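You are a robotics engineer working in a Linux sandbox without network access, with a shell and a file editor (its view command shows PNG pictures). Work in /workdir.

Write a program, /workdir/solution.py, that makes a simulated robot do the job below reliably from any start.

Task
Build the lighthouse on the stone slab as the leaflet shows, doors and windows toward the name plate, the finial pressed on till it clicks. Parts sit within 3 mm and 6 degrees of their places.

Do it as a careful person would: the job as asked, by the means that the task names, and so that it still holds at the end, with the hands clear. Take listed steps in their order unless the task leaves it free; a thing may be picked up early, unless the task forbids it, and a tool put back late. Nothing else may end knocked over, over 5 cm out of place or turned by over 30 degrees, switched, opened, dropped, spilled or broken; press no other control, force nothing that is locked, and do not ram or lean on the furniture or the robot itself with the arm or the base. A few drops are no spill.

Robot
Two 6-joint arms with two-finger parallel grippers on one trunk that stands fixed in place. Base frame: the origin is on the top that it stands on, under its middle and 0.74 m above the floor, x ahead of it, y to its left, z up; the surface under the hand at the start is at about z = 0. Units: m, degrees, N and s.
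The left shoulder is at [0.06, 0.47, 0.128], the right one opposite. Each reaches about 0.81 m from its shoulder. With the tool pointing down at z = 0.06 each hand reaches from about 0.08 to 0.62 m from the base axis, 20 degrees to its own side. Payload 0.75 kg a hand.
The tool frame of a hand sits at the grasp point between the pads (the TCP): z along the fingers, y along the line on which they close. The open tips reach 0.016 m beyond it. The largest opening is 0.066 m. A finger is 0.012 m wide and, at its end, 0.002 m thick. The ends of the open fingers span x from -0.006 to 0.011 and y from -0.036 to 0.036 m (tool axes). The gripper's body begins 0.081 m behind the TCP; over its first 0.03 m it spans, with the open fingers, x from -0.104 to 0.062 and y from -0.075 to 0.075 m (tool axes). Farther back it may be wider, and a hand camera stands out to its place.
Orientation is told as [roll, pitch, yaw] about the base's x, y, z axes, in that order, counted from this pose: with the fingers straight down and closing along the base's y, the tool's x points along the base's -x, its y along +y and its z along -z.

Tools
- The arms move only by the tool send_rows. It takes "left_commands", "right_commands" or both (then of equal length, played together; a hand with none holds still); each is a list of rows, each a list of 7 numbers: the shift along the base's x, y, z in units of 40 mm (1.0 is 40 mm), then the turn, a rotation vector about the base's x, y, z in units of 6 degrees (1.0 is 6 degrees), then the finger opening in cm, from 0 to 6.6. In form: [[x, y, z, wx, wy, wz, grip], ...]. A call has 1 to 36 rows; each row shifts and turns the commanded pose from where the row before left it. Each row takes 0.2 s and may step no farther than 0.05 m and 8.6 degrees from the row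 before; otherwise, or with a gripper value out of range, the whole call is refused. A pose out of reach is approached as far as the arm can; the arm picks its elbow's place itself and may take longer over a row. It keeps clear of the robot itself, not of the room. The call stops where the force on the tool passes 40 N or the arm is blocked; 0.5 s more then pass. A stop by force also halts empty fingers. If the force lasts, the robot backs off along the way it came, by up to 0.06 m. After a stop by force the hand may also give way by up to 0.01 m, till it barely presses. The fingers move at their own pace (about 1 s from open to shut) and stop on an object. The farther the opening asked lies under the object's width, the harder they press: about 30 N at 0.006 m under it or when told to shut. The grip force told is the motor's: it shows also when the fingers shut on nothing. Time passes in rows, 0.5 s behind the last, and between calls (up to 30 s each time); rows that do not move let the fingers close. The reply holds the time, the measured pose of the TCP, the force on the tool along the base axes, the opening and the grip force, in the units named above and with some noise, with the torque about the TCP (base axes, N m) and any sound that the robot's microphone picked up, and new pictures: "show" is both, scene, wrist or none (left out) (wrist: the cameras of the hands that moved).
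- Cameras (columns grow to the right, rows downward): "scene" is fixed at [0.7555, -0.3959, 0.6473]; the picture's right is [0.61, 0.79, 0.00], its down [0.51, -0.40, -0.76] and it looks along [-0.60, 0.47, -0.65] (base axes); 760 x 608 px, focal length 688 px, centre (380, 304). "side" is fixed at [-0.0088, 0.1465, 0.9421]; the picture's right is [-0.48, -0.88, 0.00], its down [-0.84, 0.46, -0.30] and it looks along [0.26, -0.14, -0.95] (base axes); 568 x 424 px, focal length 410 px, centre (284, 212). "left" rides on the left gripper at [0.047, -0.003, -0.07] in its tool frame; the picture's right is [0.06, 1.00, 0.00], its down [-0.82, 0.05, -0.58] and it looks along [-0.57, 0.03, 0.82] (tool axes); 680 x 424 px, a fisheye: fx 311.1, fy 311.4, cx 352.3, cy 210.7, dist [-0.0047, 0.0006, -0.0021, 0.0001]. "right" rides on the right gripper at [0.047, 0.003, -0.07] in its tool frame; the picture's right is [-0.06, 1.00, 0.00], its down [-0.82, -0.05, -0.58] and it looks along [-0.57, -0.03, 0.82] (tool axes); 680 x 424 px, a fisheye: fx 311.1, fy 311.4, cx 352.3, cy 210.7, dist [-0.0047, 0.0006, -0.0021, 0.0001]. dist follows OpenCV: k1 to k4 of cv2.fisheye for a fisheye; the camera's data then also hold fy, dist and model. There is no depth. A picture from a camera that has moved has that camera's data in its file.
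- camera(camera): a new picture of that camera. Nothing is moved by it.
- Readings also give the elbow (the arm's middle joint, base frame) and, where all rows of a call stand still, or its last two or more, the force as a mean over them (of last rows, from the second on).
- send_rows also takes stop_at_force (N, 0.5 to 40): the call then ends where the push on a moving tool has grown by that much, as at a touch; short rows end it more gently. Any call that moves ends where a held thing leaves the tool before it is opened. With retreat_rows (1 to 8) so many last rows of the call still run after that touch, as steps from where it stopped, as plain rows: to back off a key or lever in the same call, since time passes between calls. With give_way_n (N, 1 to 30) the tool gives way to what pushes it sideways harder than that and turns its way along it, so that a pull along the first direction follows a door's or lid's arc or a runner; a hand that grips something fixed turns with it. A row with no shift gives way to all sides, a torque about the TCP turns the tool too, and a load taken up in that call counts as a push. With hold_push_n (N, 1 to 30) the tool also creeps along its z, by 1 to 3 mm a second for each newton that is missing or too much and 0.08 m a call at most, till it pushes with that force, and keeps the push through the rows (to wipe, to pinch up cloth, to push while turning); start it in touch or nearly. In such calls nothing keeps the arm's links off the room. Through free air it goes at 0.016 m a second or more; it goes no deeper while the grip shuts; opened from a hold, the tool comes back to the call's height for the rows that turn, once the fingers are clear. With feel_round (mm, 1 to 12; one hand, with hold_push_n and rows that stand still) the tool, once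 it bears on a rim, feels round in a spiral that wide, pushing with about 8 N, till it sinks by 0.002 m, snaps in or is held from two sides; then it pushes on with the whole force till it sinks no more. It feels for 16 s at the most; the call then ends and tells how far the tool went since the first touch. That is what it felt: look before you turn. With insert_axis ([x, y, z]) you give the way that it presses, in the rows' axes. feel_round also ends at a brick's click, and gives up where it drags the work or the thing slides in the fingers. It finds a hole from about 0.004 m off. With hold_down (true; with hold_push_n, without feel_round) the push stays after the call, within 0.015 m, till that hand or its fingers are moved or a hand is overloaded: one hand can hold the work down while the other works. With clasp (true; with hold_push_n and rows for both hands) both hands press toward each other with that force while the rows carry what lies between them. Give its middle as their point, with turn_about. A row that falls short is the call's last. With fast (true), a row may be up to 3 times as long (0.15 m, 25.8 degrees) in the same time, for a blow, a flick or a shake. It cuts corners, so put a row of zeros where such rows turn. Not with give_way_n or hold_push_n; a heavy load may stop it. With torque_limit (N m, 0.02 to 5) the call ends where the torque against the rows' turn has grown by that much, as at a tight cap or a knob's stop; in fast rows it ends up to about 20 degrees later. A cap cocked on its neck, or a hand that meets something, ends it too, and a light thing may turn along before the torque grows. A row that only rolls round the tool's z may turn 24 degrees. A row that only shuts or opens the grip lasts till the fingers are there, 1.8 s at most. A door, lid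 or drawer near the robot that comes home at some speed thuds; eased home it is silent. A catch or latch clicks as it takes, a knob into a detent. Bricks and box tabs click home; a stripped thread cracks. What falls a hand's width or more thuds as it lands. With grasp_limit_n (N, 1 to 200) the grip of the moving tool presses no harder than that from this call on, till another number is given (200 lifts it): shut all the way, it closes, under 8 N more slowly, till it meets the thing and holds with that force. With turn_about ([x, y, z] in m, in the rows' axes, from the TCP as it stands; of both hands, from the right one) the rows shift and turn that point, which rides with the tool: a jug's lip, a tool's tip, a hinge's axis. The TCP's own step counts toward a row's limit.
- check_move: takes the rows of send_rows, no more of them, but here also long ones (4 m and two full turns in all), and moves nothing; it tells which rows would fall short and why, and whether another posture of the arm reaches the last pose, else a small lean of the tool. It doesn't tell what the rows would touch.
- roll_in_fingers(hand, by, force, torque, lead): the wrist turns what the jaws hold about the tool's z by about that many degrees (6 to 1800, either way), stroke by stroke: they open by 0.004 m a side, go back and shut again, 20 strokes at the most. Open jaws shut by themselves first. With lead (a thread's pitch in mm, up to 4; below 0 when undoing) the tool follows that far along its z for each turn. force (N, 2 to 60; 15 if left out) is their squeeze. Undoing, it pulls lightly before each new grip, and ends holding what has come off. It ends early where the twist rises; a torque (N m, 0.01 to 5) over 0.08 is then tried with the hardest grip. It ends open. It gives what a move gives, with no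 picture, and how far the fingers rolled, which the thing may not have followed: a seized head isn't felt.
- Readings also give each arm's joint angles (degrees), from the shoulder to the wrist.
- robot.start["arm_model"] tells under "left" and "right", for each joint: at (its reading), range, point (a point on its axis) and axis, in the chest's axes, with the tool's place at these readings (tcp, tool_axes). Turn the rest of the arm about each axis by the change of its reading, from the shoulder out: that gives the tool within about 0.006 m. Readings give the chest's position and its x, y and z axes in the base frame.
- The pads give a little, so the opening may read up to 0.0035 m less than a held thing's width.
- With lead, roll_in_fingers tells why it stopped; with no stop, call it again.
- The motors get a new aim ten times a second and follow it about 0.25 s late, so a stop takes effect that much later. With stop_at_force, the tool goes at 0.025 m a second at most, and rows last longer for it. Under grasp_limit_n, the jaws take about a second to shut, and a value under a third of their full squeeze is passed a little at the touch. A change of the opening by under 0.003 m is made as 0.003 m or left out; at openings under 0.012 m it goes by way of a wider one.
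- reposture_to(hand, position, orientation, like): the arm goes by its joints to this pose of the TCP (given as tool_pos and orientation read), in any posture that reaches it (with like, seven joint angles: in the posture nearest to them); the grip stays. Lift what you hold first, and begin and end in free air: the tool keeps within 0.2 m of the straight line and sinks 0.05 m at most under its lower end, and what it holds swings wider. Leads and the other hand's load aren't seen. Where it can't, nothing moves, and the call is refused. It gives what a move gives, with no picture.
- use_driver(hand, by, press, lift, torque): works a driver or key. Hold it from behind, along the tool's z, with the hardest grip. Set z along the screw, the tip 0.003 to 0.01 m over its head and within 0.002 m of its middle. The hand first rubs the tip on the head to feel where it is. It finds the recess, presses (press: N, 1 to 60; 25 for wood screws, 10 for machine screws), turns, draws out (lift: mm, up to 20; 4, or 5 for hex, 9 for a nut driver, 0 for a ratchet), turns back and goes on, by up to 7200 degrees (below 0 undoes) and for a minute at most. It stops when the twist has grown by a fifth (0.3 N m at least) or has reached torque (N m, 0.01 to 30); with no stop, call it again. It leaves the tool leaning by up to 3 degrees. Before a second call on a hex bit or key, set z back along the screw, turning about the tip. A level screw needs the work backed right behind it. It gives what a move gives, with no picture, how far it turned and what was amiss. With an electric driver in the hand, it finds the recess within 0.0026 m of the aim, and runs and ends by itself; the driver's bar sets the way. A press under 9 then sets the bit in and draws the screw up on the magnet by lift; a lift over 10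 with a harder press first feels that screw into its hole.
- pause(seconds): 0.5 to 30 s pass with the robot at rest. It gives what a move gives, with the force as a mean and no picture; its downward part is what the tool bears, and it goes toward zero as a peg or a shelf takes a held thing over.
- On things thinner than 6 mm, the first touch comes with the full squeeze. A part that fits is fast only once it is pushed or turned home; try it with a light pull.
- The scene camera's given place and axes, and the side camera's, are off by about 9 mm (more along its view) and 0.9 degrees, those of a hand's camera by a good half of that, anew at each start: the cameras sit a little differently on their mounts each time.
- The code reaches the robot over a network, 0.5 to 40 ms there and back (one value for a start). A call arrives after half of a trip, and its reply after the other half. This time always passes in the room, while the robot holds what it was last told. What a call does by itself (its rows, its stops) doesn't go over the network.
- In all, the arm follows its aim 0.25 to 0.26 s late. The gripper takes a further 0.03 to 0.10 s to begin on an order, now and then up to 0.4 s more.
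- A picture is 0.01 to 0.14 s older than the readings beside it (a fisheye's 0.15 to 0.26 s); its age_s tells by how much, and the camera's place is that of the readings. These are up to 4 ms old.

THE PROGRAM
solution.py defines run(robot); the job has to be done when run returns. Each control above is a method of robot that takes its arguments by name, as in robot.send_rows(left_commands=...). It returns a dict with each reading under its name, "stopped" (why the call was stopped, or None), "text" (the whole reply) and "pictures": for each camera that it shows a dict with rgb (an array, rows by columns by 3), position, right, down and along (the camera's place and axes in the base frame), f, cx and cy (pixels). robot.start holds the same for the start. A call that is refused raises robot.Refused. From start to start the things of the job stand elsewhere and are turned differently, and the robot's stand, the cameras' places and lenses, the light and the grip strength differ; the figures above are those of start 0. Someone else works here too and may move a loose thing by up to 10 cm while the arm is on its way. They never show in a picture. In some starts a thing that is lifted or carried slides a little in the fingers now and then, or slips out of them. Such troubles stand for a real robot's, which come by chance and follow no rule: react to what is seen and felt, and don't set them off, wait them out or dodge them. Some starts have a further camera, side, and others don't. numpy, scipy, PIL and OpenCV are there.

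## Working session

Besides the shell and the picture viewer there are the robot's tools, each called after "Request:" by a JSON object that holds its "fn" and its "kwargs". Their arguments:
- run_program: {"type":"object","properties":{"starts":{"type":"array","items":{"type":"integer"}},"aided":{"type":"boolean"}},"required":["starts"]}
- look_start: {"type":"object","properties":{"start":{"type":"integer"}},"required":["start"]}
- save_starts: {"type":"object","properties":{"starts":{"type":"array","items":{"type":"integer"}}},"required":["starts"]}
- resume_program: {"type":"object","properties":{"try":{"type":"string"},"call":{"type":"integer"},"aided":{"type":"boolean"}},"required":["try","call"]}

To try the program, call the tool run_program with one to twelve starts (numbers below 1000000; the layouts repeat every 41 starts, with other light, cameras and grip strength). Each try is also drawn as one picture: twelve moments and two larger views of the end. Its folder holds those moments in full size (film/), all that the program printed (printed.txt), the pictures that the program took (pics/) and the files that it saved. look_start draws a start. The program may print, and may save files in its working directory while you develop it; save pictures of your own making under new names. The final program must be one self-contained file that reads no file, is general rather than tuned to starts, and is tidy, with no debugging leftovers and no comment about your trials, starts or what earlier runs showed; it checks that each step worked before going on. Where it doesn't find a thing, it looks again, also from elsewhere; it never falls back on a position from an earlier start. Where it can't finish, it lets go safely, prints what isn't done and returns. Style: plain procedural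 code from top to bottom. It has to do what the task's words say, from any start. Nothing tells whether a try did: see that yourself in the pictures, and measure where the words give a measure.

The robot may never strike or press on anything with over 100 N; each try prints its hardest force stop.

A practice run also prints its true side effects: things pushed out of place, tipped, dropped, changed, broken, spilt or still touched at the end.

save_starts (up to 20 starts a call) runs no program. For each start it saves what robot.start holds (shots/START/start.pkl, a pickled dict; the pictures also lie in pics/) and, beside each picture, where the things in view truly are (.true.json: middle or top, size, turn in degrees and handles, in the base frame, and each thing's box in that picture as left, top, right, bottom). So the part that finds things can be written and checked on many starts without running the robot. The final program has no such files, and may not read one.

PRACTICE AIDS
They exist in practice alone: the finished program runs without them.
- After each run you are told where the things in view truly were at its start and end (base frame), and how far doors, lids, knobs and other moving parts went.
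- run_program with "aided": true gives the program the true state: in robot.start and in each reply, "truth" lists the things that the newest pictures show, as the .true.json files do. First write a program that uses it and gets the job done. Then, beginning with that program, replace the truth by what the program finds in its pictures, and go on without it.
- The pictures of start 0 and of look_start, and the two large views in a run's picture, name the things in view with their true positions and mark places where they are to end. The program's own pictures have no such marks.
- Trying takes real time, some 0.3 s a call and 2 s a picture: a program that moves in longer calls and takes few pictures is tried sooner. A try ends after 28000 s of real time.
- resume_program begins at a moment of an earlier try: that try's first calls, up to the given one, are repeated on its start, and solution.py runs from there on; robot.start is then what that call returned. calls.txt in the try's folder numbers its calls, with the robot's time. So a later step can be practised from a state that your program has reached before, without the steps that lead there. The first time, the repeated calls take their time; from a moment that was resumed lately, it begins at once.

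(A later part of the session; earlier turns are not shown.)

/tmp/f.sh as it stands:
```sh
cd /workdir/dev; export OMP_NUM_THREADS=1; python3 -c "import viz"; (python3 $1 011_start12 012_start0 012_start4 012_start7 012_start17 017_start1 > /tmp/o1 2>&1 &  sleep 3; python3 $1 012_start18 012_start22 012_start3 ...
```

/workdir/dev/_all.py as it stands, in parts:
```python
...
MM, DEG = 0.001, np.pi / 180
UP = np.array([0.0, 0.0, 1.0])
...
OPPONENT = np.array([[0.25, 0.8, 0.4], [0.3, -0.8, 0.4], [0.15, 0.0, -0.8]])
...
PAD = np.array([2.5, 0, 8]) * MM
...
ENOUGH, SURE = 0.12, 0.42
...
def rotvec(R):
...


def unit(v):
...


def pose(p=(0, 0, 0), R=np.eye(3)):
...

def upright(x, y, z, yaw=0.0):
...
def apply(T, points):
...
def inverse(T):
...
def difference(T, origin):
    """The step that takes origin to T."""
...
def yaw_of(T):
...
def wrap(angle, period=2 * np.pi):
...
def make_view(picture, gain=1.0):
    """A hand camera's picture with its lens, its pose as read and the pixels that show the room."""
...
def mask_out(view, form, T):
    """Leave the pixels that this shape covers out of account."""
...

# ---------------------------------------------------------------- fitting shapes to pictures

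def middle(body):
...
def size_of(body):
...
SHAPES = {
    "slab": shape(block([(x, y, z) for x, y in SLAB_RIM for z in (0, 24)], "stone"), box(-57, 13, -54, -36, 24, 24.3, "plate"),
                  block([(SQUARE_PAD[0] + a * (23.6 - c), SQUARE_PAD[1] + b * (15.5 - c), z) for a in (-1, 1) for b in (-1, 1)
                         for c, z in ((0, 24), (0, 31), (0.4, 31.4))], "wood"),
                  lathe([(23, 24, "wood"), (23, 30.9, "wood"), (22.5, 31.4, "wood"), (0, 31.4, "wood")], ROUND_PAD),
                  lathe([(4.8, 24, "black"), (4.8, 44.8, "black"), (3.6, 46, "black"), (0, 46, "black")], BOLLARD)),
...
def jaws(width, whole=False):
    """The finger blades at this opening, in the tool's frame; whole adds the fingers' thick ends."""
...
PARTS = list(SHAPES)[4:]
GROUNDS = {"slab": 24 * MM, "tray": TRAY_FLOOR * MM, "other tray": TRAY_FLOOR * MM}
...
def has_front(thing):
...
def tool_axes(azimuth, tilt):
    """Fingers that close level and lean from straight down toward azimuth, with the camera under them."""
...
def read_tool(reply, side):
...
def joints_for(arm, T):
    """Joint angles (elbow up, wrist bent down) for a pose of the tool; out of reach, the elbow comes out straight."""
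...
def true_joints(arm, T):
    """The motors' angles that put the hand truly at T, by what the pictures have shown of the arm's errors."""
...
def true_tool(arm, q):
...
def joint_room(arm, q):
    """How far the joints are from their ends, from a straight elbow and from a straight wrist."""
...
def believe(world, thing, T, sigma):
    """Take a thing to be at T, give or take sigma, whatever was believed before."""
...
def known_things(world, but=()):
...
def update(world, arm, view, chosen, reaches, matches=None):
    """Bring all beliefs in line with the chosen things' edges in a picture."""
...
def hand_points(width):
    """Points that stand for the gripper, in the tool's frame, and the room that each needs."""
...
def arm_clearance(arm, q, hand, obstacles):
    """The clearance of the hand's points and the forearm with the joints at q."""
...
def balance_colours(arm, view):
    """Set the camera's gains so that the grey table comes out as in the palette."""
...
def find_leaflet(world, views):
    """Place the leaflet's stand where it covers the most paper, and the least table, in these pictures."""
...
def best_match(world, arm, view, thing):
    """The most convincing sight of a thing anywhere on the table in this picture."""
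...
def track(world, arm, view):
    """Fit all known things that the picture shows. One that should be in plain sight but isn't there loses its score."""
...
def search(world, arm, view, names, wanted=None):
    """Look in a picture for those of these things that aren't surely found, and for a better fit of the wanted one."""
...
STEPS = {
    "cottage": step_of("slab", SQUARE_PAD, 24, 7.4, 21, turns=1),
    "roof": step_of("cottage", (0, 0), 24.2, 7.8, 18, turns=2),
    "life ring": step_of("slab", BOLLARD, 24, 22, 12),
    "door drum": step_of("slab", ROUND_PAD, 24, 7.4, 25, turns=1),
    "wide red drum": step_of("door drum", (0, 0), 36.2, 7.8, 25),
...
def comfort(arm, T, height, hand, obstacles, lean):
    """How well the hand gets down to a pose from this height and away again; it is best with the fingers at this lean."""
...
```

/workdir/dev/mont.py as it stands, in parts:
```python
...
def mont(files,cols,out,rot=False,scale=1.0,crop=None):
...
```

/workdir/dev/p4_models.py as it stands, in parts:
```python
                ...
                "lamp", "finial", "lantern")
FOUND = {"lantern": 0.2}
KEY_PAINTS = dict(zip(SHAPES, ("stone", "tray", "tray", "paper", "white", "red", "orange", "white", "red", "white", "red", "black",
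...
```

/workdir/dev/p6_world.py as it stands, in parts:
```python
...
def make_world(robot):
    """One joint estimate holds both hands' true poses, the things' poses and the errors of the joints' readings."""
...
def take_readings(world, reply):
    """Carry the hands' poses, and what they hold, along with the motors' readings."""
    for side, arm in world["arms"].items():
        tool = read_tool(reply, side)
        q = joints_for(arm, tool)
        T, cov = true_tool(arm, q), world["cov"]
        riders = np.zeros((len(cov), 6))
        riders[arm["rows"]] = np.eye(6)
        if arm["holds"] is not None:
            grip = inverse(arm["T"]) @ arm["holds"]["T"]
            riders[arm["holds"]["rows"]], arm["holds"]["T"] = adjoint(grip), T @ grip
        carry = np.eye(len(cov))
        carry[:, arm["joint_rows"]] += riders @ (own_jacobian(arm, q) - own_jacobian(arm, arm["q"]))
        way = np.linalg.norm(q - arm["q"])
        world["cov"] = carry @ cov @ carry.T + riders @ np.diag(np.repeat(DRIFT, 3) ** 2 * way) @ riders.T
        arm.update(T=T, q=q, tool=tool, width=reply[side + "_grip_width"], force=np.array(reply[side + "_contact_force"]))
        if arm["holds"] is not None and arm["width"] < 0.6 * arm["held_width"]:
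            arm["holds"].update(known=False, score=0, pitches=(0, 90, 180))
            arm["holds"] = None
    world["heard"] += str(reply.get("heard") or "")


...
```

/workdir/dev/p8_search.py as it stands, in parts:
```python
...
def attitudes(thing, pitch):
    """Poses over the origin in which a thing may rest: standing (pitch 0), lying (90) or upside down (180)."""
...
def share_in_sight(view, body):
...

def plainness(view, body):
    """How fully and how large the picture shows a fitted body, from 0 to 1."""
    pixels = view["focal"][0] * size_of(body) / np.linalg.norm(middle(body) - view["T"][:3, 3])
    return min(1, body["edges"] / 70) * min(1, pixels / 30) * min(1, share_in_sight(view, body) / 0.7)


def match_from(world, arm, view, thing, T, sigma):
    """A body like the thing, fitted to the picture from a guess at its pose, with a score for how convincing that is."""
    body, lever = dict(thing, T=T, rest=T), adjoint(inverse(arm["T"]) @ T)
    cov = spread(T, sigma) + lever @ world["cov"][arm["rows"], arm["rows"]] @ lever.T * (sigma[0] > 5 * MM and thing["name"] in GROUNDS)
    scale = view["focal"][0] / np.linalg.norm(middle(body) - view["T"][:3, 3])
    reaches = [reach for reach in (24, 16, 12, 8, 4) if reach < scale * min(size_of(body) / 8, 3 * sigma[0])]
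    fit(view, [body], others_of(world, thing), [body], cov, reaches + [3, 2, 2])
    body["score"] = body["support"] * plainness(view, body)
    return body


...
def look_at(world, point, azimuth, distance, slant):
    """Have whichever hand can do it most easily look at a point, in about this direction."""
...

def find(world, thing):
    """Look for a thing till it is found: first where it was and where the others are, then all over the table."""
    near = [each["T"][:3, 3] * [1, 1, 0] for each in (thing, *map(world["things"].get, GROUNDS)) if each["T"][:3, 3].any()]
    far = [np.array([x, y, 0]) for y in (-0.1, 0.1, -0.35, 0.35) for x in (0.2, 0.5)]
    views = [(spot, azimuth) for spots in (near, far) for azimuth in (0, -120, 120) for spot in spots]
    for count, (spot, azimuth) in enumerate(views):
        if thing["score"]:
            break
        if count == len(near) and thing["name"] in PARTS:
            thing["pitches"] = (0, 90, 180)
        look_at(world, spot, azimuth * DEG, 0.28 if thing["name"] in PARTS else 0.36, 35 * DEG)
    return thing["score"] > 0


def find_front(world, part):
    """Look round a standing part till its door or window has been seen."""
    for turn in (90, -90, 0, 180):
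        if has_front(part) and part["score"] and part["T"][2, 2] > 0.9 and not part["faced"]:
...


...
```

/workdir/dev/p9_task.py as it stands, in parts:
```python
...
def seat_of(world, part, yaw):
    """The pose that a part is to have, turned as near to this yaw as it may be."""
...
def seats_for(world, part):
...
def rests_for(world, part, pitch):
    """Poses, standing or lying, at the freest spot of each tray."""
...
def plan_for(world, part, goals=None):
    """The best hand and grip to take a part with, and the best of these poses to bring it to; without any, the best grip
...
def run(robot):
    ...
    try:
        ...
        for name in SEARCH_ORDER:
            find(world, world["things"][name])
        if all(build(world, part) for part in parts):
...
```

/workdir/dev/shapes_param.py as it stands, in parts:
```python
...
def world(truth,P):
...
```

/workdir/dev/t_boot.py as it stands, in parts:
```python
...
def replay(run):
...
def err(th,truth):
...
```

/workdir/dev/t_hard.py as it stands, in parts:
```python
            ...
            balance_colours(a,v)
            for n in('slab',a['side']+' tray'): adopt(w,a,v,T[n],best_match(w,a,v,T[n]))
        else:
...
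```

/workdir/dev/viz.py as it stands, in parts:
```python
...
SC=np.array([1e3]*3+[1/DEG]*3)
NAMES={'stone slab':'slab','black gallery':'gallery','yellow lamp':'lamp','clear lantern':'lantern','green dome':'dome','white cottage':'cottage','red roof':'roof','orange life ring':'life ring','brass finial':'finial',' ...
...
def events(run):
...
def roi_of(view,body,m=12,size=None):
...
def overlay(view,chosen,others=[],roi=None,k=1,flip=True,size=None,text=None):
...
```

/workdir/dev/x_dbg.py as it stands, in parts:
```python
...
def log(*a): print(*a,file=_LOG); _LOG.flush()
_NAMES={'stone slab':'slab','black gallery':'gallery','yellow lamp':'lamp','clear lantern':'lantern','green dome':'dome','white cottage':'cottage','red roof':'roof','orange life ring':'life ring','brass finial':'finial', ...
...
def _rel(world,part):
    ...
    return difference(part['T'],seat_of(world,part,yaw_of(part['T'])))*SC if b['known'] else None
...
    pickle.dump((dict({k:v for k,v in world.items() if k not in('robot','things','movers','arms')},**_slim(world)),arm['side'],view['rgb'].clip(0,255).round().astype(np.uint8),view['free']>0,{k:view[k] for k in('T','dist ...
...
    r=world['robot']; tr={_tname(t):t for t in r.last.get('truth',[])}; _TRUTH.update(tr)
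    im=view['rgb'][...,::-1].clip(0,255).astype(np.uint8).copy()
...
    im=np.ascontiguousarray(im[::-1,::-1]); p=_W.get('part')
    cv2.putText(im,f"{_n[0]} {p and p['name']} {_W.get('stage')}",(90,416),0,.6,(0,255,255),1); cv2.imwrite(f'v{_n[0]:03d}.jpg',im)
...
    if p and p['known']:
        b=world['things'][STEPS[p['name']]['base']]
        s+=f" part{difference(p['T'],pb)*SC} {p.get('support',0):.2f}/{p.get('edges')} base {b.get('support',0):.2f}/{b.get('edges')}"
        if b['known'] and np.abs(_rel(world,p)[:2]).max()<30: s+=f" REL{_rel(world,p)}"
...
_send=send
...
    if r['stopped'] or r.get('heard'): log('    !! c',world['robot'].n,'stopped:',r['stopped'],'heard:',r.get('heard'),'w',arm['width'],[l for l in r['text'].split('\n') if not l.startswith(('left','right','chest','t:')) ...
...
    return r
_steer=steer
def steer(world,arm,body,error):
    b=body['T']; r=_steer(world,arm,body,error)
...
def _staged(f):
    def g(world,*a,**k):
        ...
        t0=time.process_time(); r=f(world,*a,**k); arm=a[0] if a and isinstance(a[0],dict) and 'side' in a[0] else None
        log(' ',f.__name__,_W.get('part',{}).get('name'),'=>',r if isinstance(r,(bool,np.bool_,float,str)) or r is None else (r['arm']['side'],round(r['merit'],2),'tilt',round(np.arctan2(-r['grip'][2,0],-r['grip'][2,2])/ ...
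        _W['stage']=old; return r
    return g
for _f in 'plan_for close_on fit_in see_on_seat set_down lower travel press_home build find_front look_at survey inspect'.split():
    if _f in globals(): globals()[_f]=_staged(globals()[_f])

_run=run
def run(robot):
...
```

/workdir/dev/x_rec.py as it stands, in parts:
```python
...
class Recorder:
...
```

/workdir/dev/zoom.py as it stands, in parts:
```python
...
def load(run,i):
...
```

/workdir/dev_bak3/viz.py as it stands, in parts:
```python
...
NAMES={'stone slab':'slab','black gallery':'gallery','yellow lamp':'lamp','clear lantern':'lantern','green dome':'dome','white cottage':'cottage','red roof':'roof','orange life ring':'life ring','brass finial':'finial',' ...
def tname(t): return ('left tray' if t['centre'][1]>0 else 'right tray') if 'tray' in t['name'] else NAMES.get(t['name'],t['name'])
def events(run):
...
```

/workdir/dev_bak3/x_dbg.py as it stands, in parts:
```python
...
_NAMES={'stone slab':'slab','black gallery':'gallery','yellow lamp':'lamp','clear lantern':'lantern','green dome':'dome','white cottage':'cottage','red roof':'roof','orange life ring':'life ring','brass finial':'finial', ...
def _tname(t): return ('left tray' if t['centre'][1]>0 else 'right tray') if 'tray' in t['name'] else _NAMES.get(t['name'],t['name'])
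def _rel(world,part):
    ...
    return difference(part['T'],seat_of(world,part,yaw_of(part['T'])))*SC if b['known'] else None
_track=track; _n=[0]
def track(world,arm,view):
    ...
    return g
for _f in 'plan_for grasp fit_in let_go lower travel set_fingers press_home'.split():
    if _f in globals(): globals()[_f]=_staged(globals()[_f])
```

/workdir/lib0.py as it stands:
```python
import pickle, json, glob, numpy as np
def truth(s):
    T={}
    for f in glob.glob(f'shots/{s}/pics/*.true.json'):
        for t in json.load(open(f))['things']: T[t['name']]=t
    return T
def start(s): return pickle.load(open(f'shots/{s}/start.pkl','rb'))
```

```bash
cd /workdir/dev; export OMP_NUM_THREADS=1; wc -l p[0-9]*.py; tail -5 p9_task.py; python3 -m pyflakes _all.py 2>&1 | head
python3 - <<'E'
s=open('x_dbg.py').read()
s=s.replace("""def _tname(t): return ('left tray' if t['centre'][1]>0 else 'right tray') if 'tray' in t['name'] else _NAMES.get(t['name'],t['name'])""","""def _tname(t): return _NAMES.get(t['name'],t['name'])""")
a=s.index('_track=track'); b=s.index('_steer=steer')
s=s[:a]+'''_study=study; _n=[0]
def study(world,arm,view,wanted=None):
    before=arm['T']; pb=_W.get('part') and _W['part']['T']; t0=time.process_time(); sc0={n:t['score'] for n,t in world['things'].items()}
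    pickle.dump((dict({k:v for k,v in world.items() if k not in('robot','things','movers','arms')},**_slim(world)),arm['side'],view['rgb'].clip(0,255).round().astype(np.uint8),view['free']>0,{k:view[k] for k in('T','dist','focal','centre')}),open(f'w{_n[0]:03d}.pkl','wb'))
    _study(world,arm,view,wanted)
    r=world['robot']; tr={_tname(t):t for t in r.last.get('truth',[])}; _TRUTH.update(tr)
    im=view['rgb'][...,::-1].clip(0,255).astype(np.uint8).copy()
    for t in known_things(world):
        e=t.get('matches')
        if not t.get('edges') or e is None: continue
        ok=e['merit']>.2
        for u,f,m in zip(e['pixel'],e['found'],ok): cv2.circle(im,tuple(u.round().astype(int).tolist()),1,(0,255,0) if m and np.linalg.norm(u-f)<1 else (255,0,255),-1)
    im=np.ascontiguousarray(im[::-1,::-1]); p=_W.get('part')
    cv2.putText(im,f"{_n[0]} {p and p['name']} {_W.get('stage')}",(90,416),0,.6,(0,255,255),1); cv2.imwrite(f'v{_n[0]:03d}.jpg',im)
    s=f"  V{_n[0]} {arm['side'][0]} t{r.t:.0f} c{r.n} hand{difference(arm['T'],before)*SC}"
    if p and p['known']:
        b=world['things'][STEPS[p['name']]['base']]
        s+=f" part{difference(p['T'],pb)*SC} {p.get('support',0):.2f}/{p.get('edges')} base {b.get('support',0):.2f}/{b.get('edges')}"
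        if b['known'] and np.abs(_rel(world,p)[:2]).max()<30: s+=f" REL{_rel(world,p)}"
        if p['name'] in tr: s+=f" err{(middle(p)-tr[p['name']]['centre'])*1e3} tilt{tr[p['name']]['tilt']}"+(f" yaw{wrap(yaw_of(p['T'])/DEG-tr[p['name']]['yaw'],360):.0f}" if has_front(p) else '')
    log(s,['LOST '+n for n,t in world['things'].items() if sc0[n] and not t['score']] or '',f'{time.process_time()-t0:.1f}s'); _n[0]+=1
def _slim(world):
    for t in world['things'].values(): t.pop('matches',None)
    return {k:world[k] for k in('things','movers','arms')}
_adopt=adopt
def adopt(world,arm,view,thing,match):
    old=thing['score']; _adopt(world,arm,view,thing,match); tr={_tname(t):t for t in world['robot'].last.get('truth',[])}; t=tr.get(thing['name']) or _TRUTH.get(thing['name'])
    log('    adopt',thing['name'],f"{old:.2f}>{match['score']:.2f}",middle(thing)*1e3,f"up{thing['T'][2,2]:.1f}",f"err{(middle(thing)-t['centre'])*1e3} tilt{t['tilt']}" if t else '')
_send=send
def send(world,arm,commands,**k):
    r=_send(world,arm,commands,**k)
    if r['stopped'] or r.get('heard'): log('    !! c',world['robot'].n,'stopped:',r['stopped'],'heard:',r.get('heard'),'w',arm['width'],[l for l in r['text'].split('\\n') if not l.startswith(('left','right','chest','t:'))])
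    if _W.get('stage')=='press_home': log('      p',arm['T'][:3,3]*1e3,rotvec(arm['T'][:3,:3]@tool_axes(0,0))/DEG,arm['force'])
    return r
'''+s[b:]
s=s.replace("else type(r).__name__,","else (r['arm']['side'],round(r['merit'],2),'tilt',round(np.arctan2(-r['grip'][2,0],-r['grip'][2,2])/DEG)) if isinstance(r,dict) and 'merit' in r else type(r).__name__,")
s=s.replace("'plan_for grasp fit_in let_go lower travel set_fingers press_home'","'plan_for close_on fit_in see_on_seat set_down lower travel press_home build find_front look_at survey inspect'")
s+='''
_run=run
def run(robot):
    try: _run(Recorder(robot))
    except Exception: print(traceback.format_exc()); log(traceback.format_exc())
    print('calls/pics',_n[0],'cpu',round(time.process_time()))
'''
open('x_dbg.py','w').write(s)
s=open('viz.py').read()
s=s.replace("""def tname(t): return ('left tray' if t['centre'][1]>0 else 'right tray') if 'tray' in t['name'] else NAMES.get(t['name'],t['name'])""","""def tname(t): return ('tray' if t['centre'][1]>0 else 'other tray') if 'tray' in t['name'] else NAMES.get(t['name'],t['name'])""")
open('viz.py','w').write(s)
E
cat > t_study.py <<'E'
from t_boot import *
for run in sys.argv[1:]:
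    if run.startswith('017'): continue
    V=[]; out=run; st=next(events(run))[2]
    for i,(w,a,v,truth) in enumerate(replay(run)):
        T=w['things']; t0=time.time(); v['q']=a['q']; old={n:(t['score'],t['T']) for n,t in T.items()}
        if i<2:
            balance_colours(a,v); V.append((a,v))
            if T['slab']['known'] and (m:=best_match(w,a,v,T['slab']))['score']>.3: update(w,a,v,[T['slab']],(100,3,2),m['matches'])
            track(w,a,v); search(w,a,v,GROUNDS)
            if i==0: continue
            S=[]
            for side,a in w['arms'].items():
                v=make_view(st['pictures'][side],a['gain']); Tt=true_tool(a,joints_for(a,read_tool(st,side))); v['T']=Tt@a['mount']; mask_out(v,jaws(.066,True),Tt); S.append(v)
            for a,v in V: v['T']=a['T']@a['mount']
            find_leaflet(w,S+[v for a,v in V])
            for a,v in V: v['T']=a['T']@a['mount']; study(w,a,v)
        else: study(w,a,v)
        off=err(T['slab'],truth)[:2]
        def bad(n): return np.abs(err(T[n],truth)[:2]-off).max()>13 or abs(err(T[n],truth)[2])>3.5 or (T[n]['T'][2,2]>.7)!=(truth[n]['tilt']<45)
        out+=f"\n  {i} {time.time()-t0:.0f}s "+' '.join(f"{n}:{T[n]['score']:.2f}{'!BAD' if T[n]['known'] and bad(n) else ''}" for n in PARTS if T[n]['score']<SURE or bad(n))+' | '+' '.join(f"{n[:4]} {wrap(yaw_of(T[n]['T'])/DEG-truth[n]['yaw'],360):.0f}" for n in PARTS if T[n]['faced'])
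    print(out,flush=True)
    w.pop('robot'); pickle.dump((w,truth),open(f'/tmp/W_{run}.pkl','wb'))
E
time bash /tmp/f.sh t_study.py
```

```text
   26 p1_head.py
  246 p2_vision.py
  129 p3_fit.py
   86 p4_models.py
   76 p5_arm.py
  112 p6_world.py
  175 p7_motion.py
  324 p8_search.py
  333 p9_task.py
 1507 total
        print("The robot refused a move:", refusal)
    for arm in world["arms"].values():
        park(world, arm)
    undone = [part["name"] for part in parts if not part["built"]]
    print("Not done: " + ", ".join(undone) if undone else "The lighthouse is built and the finial has clicked.")
python3.13: No module named pyflakes
011_start12
  1 16s cottage:0.00 roof:0.00 wide red drum:0.00 window drum:0.41 lamp:0.00 lantern:0.00 finial:0.00 | 
  2 4s cottage:0.00 roof:0.00 wide red drum:0.00 window drum:0.41 lamp:0.37 lantern:0.00 finial:0.00 | 
  3 4s cottage:0.36 wide red drum:0.00 window drum:0.41 lantern:0.27 finial:0.42 | 
  4 4s cottage:0.36 wide red drum:0.00 window drum:0.41 lantern:0.00 finial:0.42 | 
  5 2s lantern:0.00 finial:0.42 | 
  6 2s lantern:0.00 finial:0.42 | 
  7 1s lantern:0.00 finial:0.42 | 
  8 2s lantern:0.00 finial:0.42 | door -0
  9 2s lantern:0.00 finial:0.42 | door -0
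012_start0
  1 11s lamp:0.00 lantern:0.29!BAD finial:0.00 | 
  2 1s lamp:0.00 lantern:0.29!BAD finial:0.00 | door -2
  3 1s lamp:0.00 lantern:0.29!BAD finial:0.00 | door -1
  4 1s lamp:0.00 lantern:0.29!BAD finial:0.00 | door -1
  5 1s lamp:0.00 finial:0.00 | door -1
  6 1s lamp:0.42 finial:0.40 | door -1
  7 0s  | door -1
  8 0s  | door -1
  9 0s  | door -1
012_start4
  1 12s lamp:0.00 lantern:0.25!BAD finial:0.00 | 
  2 2s lamp:0.00 lantern:0.25!BAD finial:0.00 | door -0
  3 1s lamp:0.00 lantern:0.25!BAD finial:0.00 | door -1
  4 1s lamp:0.00 lantern:0.25!BAD finial:0.00 | door -1
  5 2s lamp:0.00 lantern:0.42 finial:0.00 | door -1
  6 2s lamp:0.34 lantern:0.42 finial:0.00 | door -0
  7 1s lantern:0.42 finial:0.36 | door -0
  8 2s lantern:0.23 finial:0.36 | door -0
  9 2s lantern:0.23 finial:0.36 | door -0
012_start7
  1 11s lamp:0.00 lantern:0.25 finial:0.00 | 
  2 1s lamp:0.00 lantern:0.25 finial:0.00 | door 1
  3 1s lamp:0.00 lantern:0.25 finial:0.00 | door 1
  4 1s lamp:0.00 lantern:0.25 finial:0.00 | door 1
  5 2s lamp:0.00 finial:0.00 | door 1
  6 1s finial:0.00 | door 1
  7 1s finial:0.37 | door 1
  8 1s finial:0.37 | door 1
  9 1s finial:0.37 | door 1
012_start17
  1 11s lamp:0.39 lantern:0.28!BAD finial:0.00 | 
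  2 1s lamp:0.39 lantern:0.28!BAD finial:0.00 | door 0
  3 1s lamp:0.39 lantern:0.28!BAD finial:0.00 | door 0
  4 1s lamp:0.39 lantern:0.28!BAD finial:0.00 | door 0
  5 1s lantern:0.41 finial:0.00 | door -0
  6 1s lantern:0.41 | door 0
  7 1s lantern:0.41 | door 0
  8 1s lantern:0.41 | door -0
  9 1s lantern:0.41 | door -0
012_start18
  1 12s lamp:0.00 lantern:0.56!BAD finial:0.34 | 
  2 1s lamp:0.00 lantern:0.56!BAD finial:0.34 | door -0
  3 1s lamp:0.00 lantern:0.56!BAD finial:0.34 | door -0
  4 1s lamp:0.00 lantern:0.56!BAD finial:0.34 | door -0
  5 2s lamp:0.00 lantern:0.56!BAD finial:0.34 | door -0
  6 1s lamp:0.41 lantern:0.56!BAD finial:0.34 | door -0
  7 1s lantern:0.56!BAD finial:0.39 | door -0
  8 0s lantern:0.56!BAD | door -0
  9 0s lantern:0.56!BAD | door -0
012_start22
  1 12s lamp:0.00 lantern:0.26!BAD finial:0.41 | 
  2 2s lamp:0.00 lantern:0.26!BAD finial:0.41 | door -0
  3 1s lamp:0.00 lantern:0.26!BAD finial:0.41 | door -0
  4 1s lamp:0.00 lantern:0.26!BAD finial:0.41 | door -0
  5 2s lamp:0.00 lantern:0.39 finial:0.41 | door 0
  6 2s lamp:0.41 lantern:0.39 finial:0.41 | door 0
  7 1s lantern:0.39 | door 0
  8 1s lantern:0.26 | door 0
  9 1s lantern:0.26 | door 0
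012_start34
  1 12s lamp:0.35 lantern:0.00 finial:0.00 | 
  2 1s lamp:0.35 lantern:0.00 finial:0.00 | door -0
  3 1s lamp:0.35 lantern:0.00 finial:0.00 | door -0
  4 1s lamp:0.35 lantern:0.00 finial:0.00 | door -0
  5 2s lamp:0.40 finial:0.00 | door -0
  6 1s lamp:0.41 | door -0
  7 0s  | door -0
  8 1s lantern:0.00 | door -0
  9 1s lantern:0.00 | door -0
012_start39
  1 14s lamp:0.37 lantern:0.23 finial:0.34 | 
  2 2s lamp:0.37 lantern:0.23 finial:0.34 | door -0
  3 1s lamp:0.37 lantern:0.23 finial:0.34 | door -0
  4 1s lamp:0.37 lantern:0.23 finial:0.34 | door -0
  5 2s lamp:0.37 finial:0.34 | door -0
  6 2s lamp:0.38 finial:0.34 | door -0
  7 1s lamp:0.38 finial:0.39 | door -0
  8 2s lamp:0.38 lantern:0.21 finial:0.39 | door -0
  9 2s lamp:0.39 lantern:0.21 finial:0.39 | door -0
real	2m23.141s
user	4m6.163s
sys	0m2.716s
```

```bash
cd /workdir/dev; export OMP_NUM_THREADS=1; sed -i "s/a\['side'\]+' tray'/('tray' if a['side']=='left' else 'other tray')/" t_hard.py t_find.py; cat > /tmp/k.py <<'E'
import sys; sys.path.insert(0,'/workdir/dev')
from hz import *
ims=[]
def HH(run,i):
    w,side,rgb,free,v,truth=pickle.loads(pickle.load(open(f'/tmp/H_{run}.pkl','rb'))[i])
    rgb=rgb.astype(np.float32); v=dict(v,rgb=rgb,opponent=(rgb@OPPONENT).astype(np.float32),free=free.astype(np.float32))
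    T=w['things']; T['tray']=T.pop('left tray'); T['other tray']=T.pop('right tray')
    for n,t in T.items(): t.update(shape=SHAPES[n],name=n,score=.5*t['known'],pitches=(0,))
    t=truth['leaflet']; believe(w,T['leaflet'],upright(*t['centre'][:2],0,t['yaw']*DEG),[.01]*6)
    return w,w['arms'][side],v,truth
for run in ('012_start0','012_start4','012_start17','012_start18','012_start22'):
  for i in (0,1):
    w,a,v,truth=HH(run,i); m=best_match(w,a,v,w['things']['lantern'])
    if m['score']>.2: print(run,i,m['score'],m['T'][:3,3]); roi=roi_of(v,m,m=30); ims+=[overlay(v,[m],known_things(w),roi=roi,size=200,text=f"{run[9:]} {m['score']:.2f}")]
for run,i in (('012_start0',2),('012_start0',3),('012_start0',4),('012_start17',4),('012_start22',4),('012_start34',4),('011_start12',8)):
    w,a,v,truth=HH(run,i); ims+=[overlay(v,[],roi=roi_of(v,w['things']['window drum'],m=2),size=200)]
for run,i in (('012_start0',6),('012_start0',7),('012_start0',8),('012_start17',8),('012_start22',6),('012_start34',6),('011_start12',4),('011_start12',3)):
    w,a,v,truth=HH(run,i); ims+=[overlay(v,[],roi=roi_of(v,w['things']['cottage'],m=2),size=200)]
mont(ims,7,'/workdir/v/a.jpg')
E
python3 /tmp/k.py
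```

```text
012_start0 1 0.228122888549001 [ 0.4 -0.2  0. ]
012_start4 1 0.22028420478253918 [ 0.4 -0.2  0. ]
012_start17 0 0.2602015421091738 [ 0.2 -0.1 -0. ]
012_start17 1 0.23156073093677113 [ 0.4 -0.2  0. ]
012_start18 0 0.31806230465401353 [ 0.3 -0.1  0. ]
012_start18 1 0.22695533644153773 [ 0.4 -0.2  0. ]
```

View /workdir/v/a.jpg

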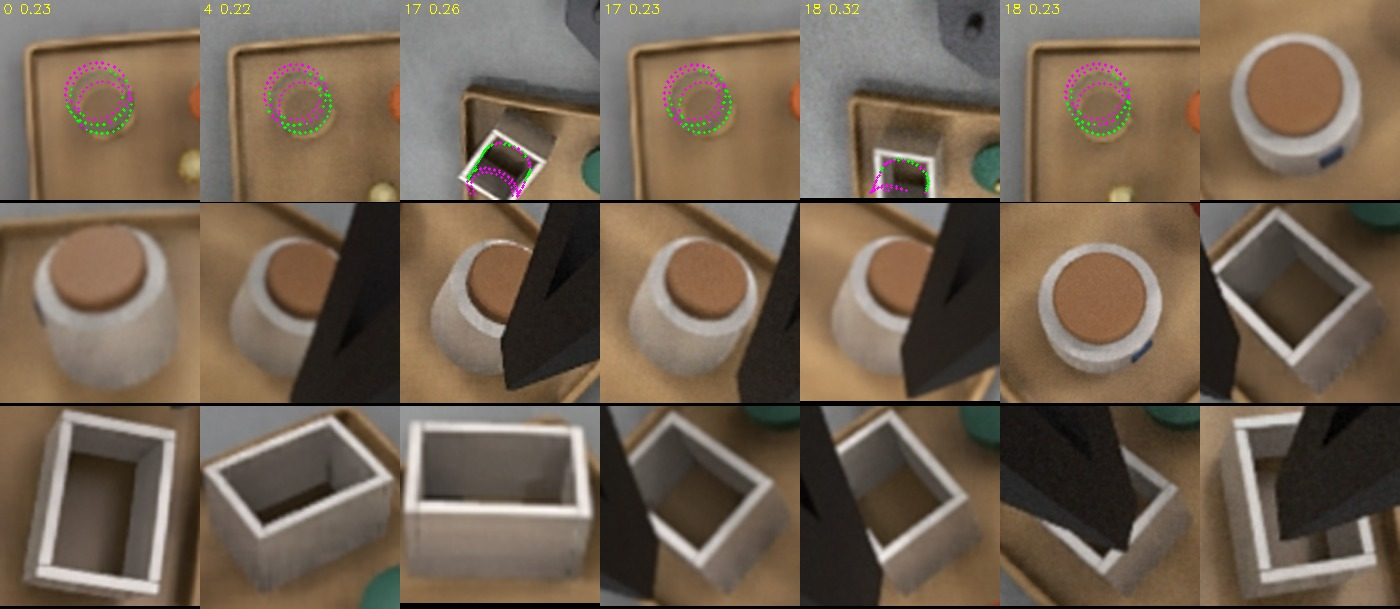

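```bash
cd /workdir/dev; export OMP_NUM_THREADS=1; python3 - <<'E'
s=open('p8_search.py').read()
a=s.index('def plainness'); b=s.index('def match_from')
s=s[:a]+'''def plainness(view, body):
    """How fully and how large the picture shows a fitted body, from 0 to 1. Glass shows only from near and from the side."""
    ray = middle(body) - view["T"][:3, 3]
    pixels, slant = view["focal"][0] * size_of(body) / np.linalg.norm(ray), np.linalg.norm(np.cross(unit(ray), body["T"][:3, 2]))
    large = min(1, pixels / 55, slant / 0.4) ** 3 if body["name"] == "lantern" else min(1, pixels / 30)
    return large * min(1, body["edges"] / 70) * min(1, share_in_sight(view, body) / 0.7)


'''+s[b:]
a=s.index('def find(world'); b=s.index('def find_front')
s=s[:a]+'''def find(world, thing, everywhere=True):
    """Look for a thing where it was and where the others are, from three sides. If that fails, distrust all that is believed
    of the loose parts and look all over the table, for the thing in any attitude. Tells whether it was found."""
    near = [each["T"][:3, 3] * [1, 1, 0] for each in (thing, *map(world["things"].get, list(GROUNDS)[::-1])) if each["T"][:3, 3].any()]
    far = [np.array([x, y, 0]) for y in (-0.1, 0.1, -0.35, 0.35) for x in (0.2, 0.5)]
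    for spots, azimuths in ((near, (0, -120, 120)), (near + far, (60, -60, 180)))[:1 + everywhere]:
        if spots is not near and not thing["score"] and thing["name"] in PARTS:
            thing["pitches"] = PITCHES
            for part in map(world["things"].get, PARTS):
                if not part["built"]:
                    part.update(known=False, score=0)
        for azimuth in azimuths:
            for spot in spots:
                if not thing["score"]:
                    look_at(world, spot, azimuth * DEG, 0.28 if thing["name"] in PARTS else 0.36, 35 * DEG)
    return thing["score"] > 0


'''+s[b:]
open('p8_search.py','w').write(s)
for f in ('p6_world.py','p9_task.py'):
    s=open(f).read().replace('pitches=(0, 90, 180)','pitches=PITCHES').replace('find(world, world["things"][name])','find(world, world["things"][name], everywhere=False)'); open(f,'w').write(s)
s=open('p4_models.py').read().replace('FOUND = {','PITCHES = (0, 90, 180)\nFOUND = {'); open('p4_models.py','w').write(s)
E
cat > t_plan.py <<'E'
from viz import *
import time,os; os.chdir('/workdir'); sys.path.insert(0,'/workdir')
import lib0
class Fake: pass
def make(s):
    r=Fake(); r.start=lib0.start(s); w=make_world(r); tr={tname(t):t for t in lib0.truth(s).values()}
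    for n,t in tr.items():
        P=upright(*t['centre'][:2],t['foot_top_z'][0] if n in PARTS else 0,t['yaw']*DEG); believe(w,w['things'][n],P,[1e-3]*6); w['things'][n]['score']=1
    return w,tr
def desc(p): return 'NONE' if p is None else f"{p['arm']['side'][0]}{p['merit']:.1f}/{np.arctan2(-(p['goal'] @ p['grip'])[2,0],-(p['goal'] @ p['grip'])[2,2])/DEG if p['goal'] is not None else np.arctan2(-p['grip'][2,0],-p['grip'][2,2])/DEG:.0f}"
for s in map(int,sys.argv[1:]):
    w,tr=make(s); out=f'{s}:'; t0=time.time()
    for n in PARTS:
        part=w['things'][n]
        if n=='finial' and tr[n]['tilt']>45:
            for way in attitudes(part,90)[::3]:
                part['T']=pose((*tr[n]['centre'][:2],tr[n]['centre'][2]-.007))@way
                p=plan_for(w,part,seats_for(w,part)); out+=' '+(desc(p) if p else '['+desc(plan_for(w,part,rests_for(w,part,0)) or plan_for(w,part,rests_for(w,part,90)))+']')
            p=None
        else: p=plan_for(w,part,seats_for(w,part)); out+=' '+desc(p)
        if n=='dome': out+=' |'
        part['T']=p['goal'] if p else seat_of(w,part,0); part['built']=True
    print(out,'| press',desc(plan_for(w,part)),f'{time.time()-t0:.0f}s',flush=True)
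E
python3 -c "import viz"; (python3 t_plan.py 0 4 12 19 3 >/tmp/o1 2>&1 & sleep 2; python3 t_plan.py 7 39 21 9 24 > /tmp/o2 2>&1; wait); cat /tmp/o1 /tmp/o2
```

```text
0: r6.0/30 r5.8/30 r5.7/30 l6.0/30 l6.0/30 l6.0/30 l6.0/30 r5.7/40 r5.6/40 r5.6/50 l5.8/30 | r5.0/95 r4.9/95 r4.9/105 r4.9/95 r5.0/100 r4.9/100 r4.9/80 l4.5/95 | press l5.8/10 31s
4: r5.8/30 r5.7/30 r5.4/40 l5.9/30 l6.0/30 l5.9/30 l6.0/30 r5.8/30 r5.8/30 r5.9/30 r5.8/30 | r4.9/80 [NONE] [NONE] [NONE] r4.7/110 [NONE] [NONE] [NONE] | press l5.7/20 37s
12: l5.9/30 l5.7/30 NONE r5.9/30 r6.0/30 r5.9/30 r6.0/30 l5.8/30 l5.8/30 l5.8/40 l5.7/40 | l5.0/-55 l5.0/70 l5.0/65 l5.0/-50 l5.0/-50 l4.7/-75 l5.0/70 l5.0/-55 | press r5.6/30 35s
19: r5.9/30 r5.8/30 r5.4/20 l5.9/30 l6.0/30 l5.9/30 l6.0/30 r5.7/40 r5.7/40 r5.7/40 l5.8/30 | l4.9/100 [NONE] [r5.4/25] [NONE] r4.9/95 [NONE] [r5.4/25] [NONE] | press l5.7/20 39s
3: r5.9/30 r5.8/30 r5.4/20 l5.8/20 l6.0/30 l5.9/30 l6.0/30 r5.8/30 r5.8/30 r5.9/30 l5.8/30 | r5.7/30 | press l5.7/20 17s
7: r6.0/30 r5.8/30 r5.7/30 l6.0/30 l6.0/30 l6.0/30 l6.0/30 r5.7/40 r5.6/40 r5.6/50 l5.8/30 | [NONE] [NONE] [NONE] [NONE] [NONE] [NONE] [NONE] [NONE] | press l5.8/10 37s
39: r6.0/30 r5.8/30 r5.7/30 l6.0/30 l6.0/30 l6.0/30 l6.0/30 r5.7/40 l5.2/10 r5.7/40 l5.8/30 | r4.2/-90 [NONE] [r5.1/10] [NONE] r4.9/100 [NONE] [r5.1/10] [NONE] | press l5.8/10 35s
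21: r5.7/20 r5.6/30 r5.5/30 l5.8/30 l6.0/30 l5.9/30 l6.0/30 r5.8/30 r5.8/30 r5.9/30 r5.8/30 | r5.0/75 r5.0/-50 r5.0/-50 r5.0/60 r5.0/95 r5.0/70 r5.0/-50 r4.7/70 | press l5.7/20 41s
9: l5.9/30 r5.6/30 r5.7/30 l5.9/30 l6.0/30 l5.9/30 l6.0/30 r5.9/30 r5.8/30 r5.9/30 r5.8/30 | r5.7/30 | press l5.8/10 18s
24: r5.9/30 r5.8/30 r5.3/20 l5.9/30 l6.0/30 l5.9/30 l6.0/30 r5.8/30 r5.8/30 r5.8/40 l5.8/30 | r5.6/40 | press l5.7/20 16s
```

```bash
cd /workdir/dev; export OMP_NUM_THREADS=1; cat > /tmp/k.py <<'E'
import sys; sys.path.insert(0,'/workdir/dev'); sys.argv=sys.argv[:1]
from t_plan import *
w,tr=make(12)
for n in PARTS[:2]:
    part=w['things'][n]; part['T']=seat_of(w,part,0); part['built']=True
part=w['things']['life ring']; ob=known_things(w,[part])
print({n:(t['T'][:2,3]*1e3).round() for n,t in w['things'].items()})
for side,arm in w['arms'].items():
  for tilt in (0,10,20,30,40,50):
    o=''; o2=''
    for az in range(0,360,15):
        for which,P in enumerate((part['T'],seat_of(w,part,0))):
            R=tool_axes(az*DEG,tilt*DEG); T=pose(P[:3,3]+.012*UP-R@PAD,R); q=true_joints(arm,T)
            c='.' if joint_room(arm,q)<0 else 'x' if arm_clearance(arm,q,hand_points(.039),ob)<0 else 'O' if comfort(arm,T,.037,hand_points(.039),ob,0)>0 else 'o'
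            if which: o2+=c
            else: o+=c
    print(side,tilt,o,o2)
for run in('012_start0','012_start4','012_start7','012_start39','012_start18','012_start17'):
    w,truth=pickle.load(open(f'/tmp/W_{run}.pkl','rb')); f=w['things']['finial']; L=inverse(w['things']['other tray']['T'])@f['T']
    print(run,apply(L,[0,0,.0105])*1e3,L[:3,2],yaw_of(w['things']['other tray']['T'])/DEG,'slab',apply(inverse(w['things']['slab']['T']),middle(f))*1e3,'lamp',(inverse(w['things']['other tray']['T'])@w['things']['lamp']['T'])[:3,3]*1e3)
E
python3 /tmp/k.py
```

```text
{'slab': array([446., -16.]), 'tray': array([429., 212.]), 'other tray': array([ 440., -234.]), 'leaflet': array([178.,  21.]), 'cottage': array([486.,  14.]), 'roof': array([486.,  14.]), 'life ring': array([425., 272.]), 'door drum': array([ 387., -281.]), 'wide red drum': array([ 497., -192.]), 'window drum': array([ 492., -287.]), 'narrow red drum': array([ 392., -187.]), 'gallery': array([371., 150.]), 'lamp': array([359., 212.]), 'lantern': array([360., 267.]), 'dome': array([438., 153.]), 'finial': array([400., 212.])}
left 0 OOOOOOOOOO.OOOOOOOOOOOOO ........................
left 10 OOOOOOOOOO.OOOOOOOOOOOOO ........................
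left 20 OOOOxOOOOO.OOOOOOOOOxOOO ........................
left 30 OOOxxOOOOO.OOOOOOOOOxxxO ...................xxxxx
left 40 xxxxxOOOOO.OOOOOOOOOxx.x ..................xxxxxx
left 50 xxxxxxxxOo.ooOxOOOOOxx.x x.................xxxxxx
right 0 ........................ ........................
right 10 ........................ xxxxOo..................
right 20 ........................ xxxxOOOO...............x
right 30 ........................ xxxOOOOO..............xx
right 40 ........................ xxxOOOOOo.............xx
right 50 ........................ xxO.OOOOo.............xx
012_start0 [-128.3    5.8    7.4] [0.2 1.  0. ] -87.3493190942472 slab [116.7 -45.1   7.2] lamp [21.9 15.3  5.3]
012_start4 [-89.9 -87.1  12.1] [0.4 0.9 0. ] -90.43518300334873 slab [-139.9   49.9   12.1] lamp [ 3.9 22.1  5.1]
012_start7 [-112.6   -0.1    7. ] [-0.1 -1.  -0. ] -89.29161859531887 slab [122.4 -30.4   6.7] lamp [ 5.1 70.3  5.1]
012_start39 [117.7 -28.    7. ] [0.1 1.  0. ] 89.75593197562115 slab [124.1  25.7   6.9] lamp [114.2  18.9   0.2]
012_start18 [ 2.9  9.2 12.5] [0.6 0.8 0. ] 87.15882472229026 slab [224.3 -40.8  12.2] lamp [ -6.9 -53.2   5.2]
012_start17 [14.4 -6.1 12.4] [-0.9  0.5  0. ] -89.91679897262955 slab [251.5 -15.5  12.1] lamp [-115.3   -0.9    0. ]
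```

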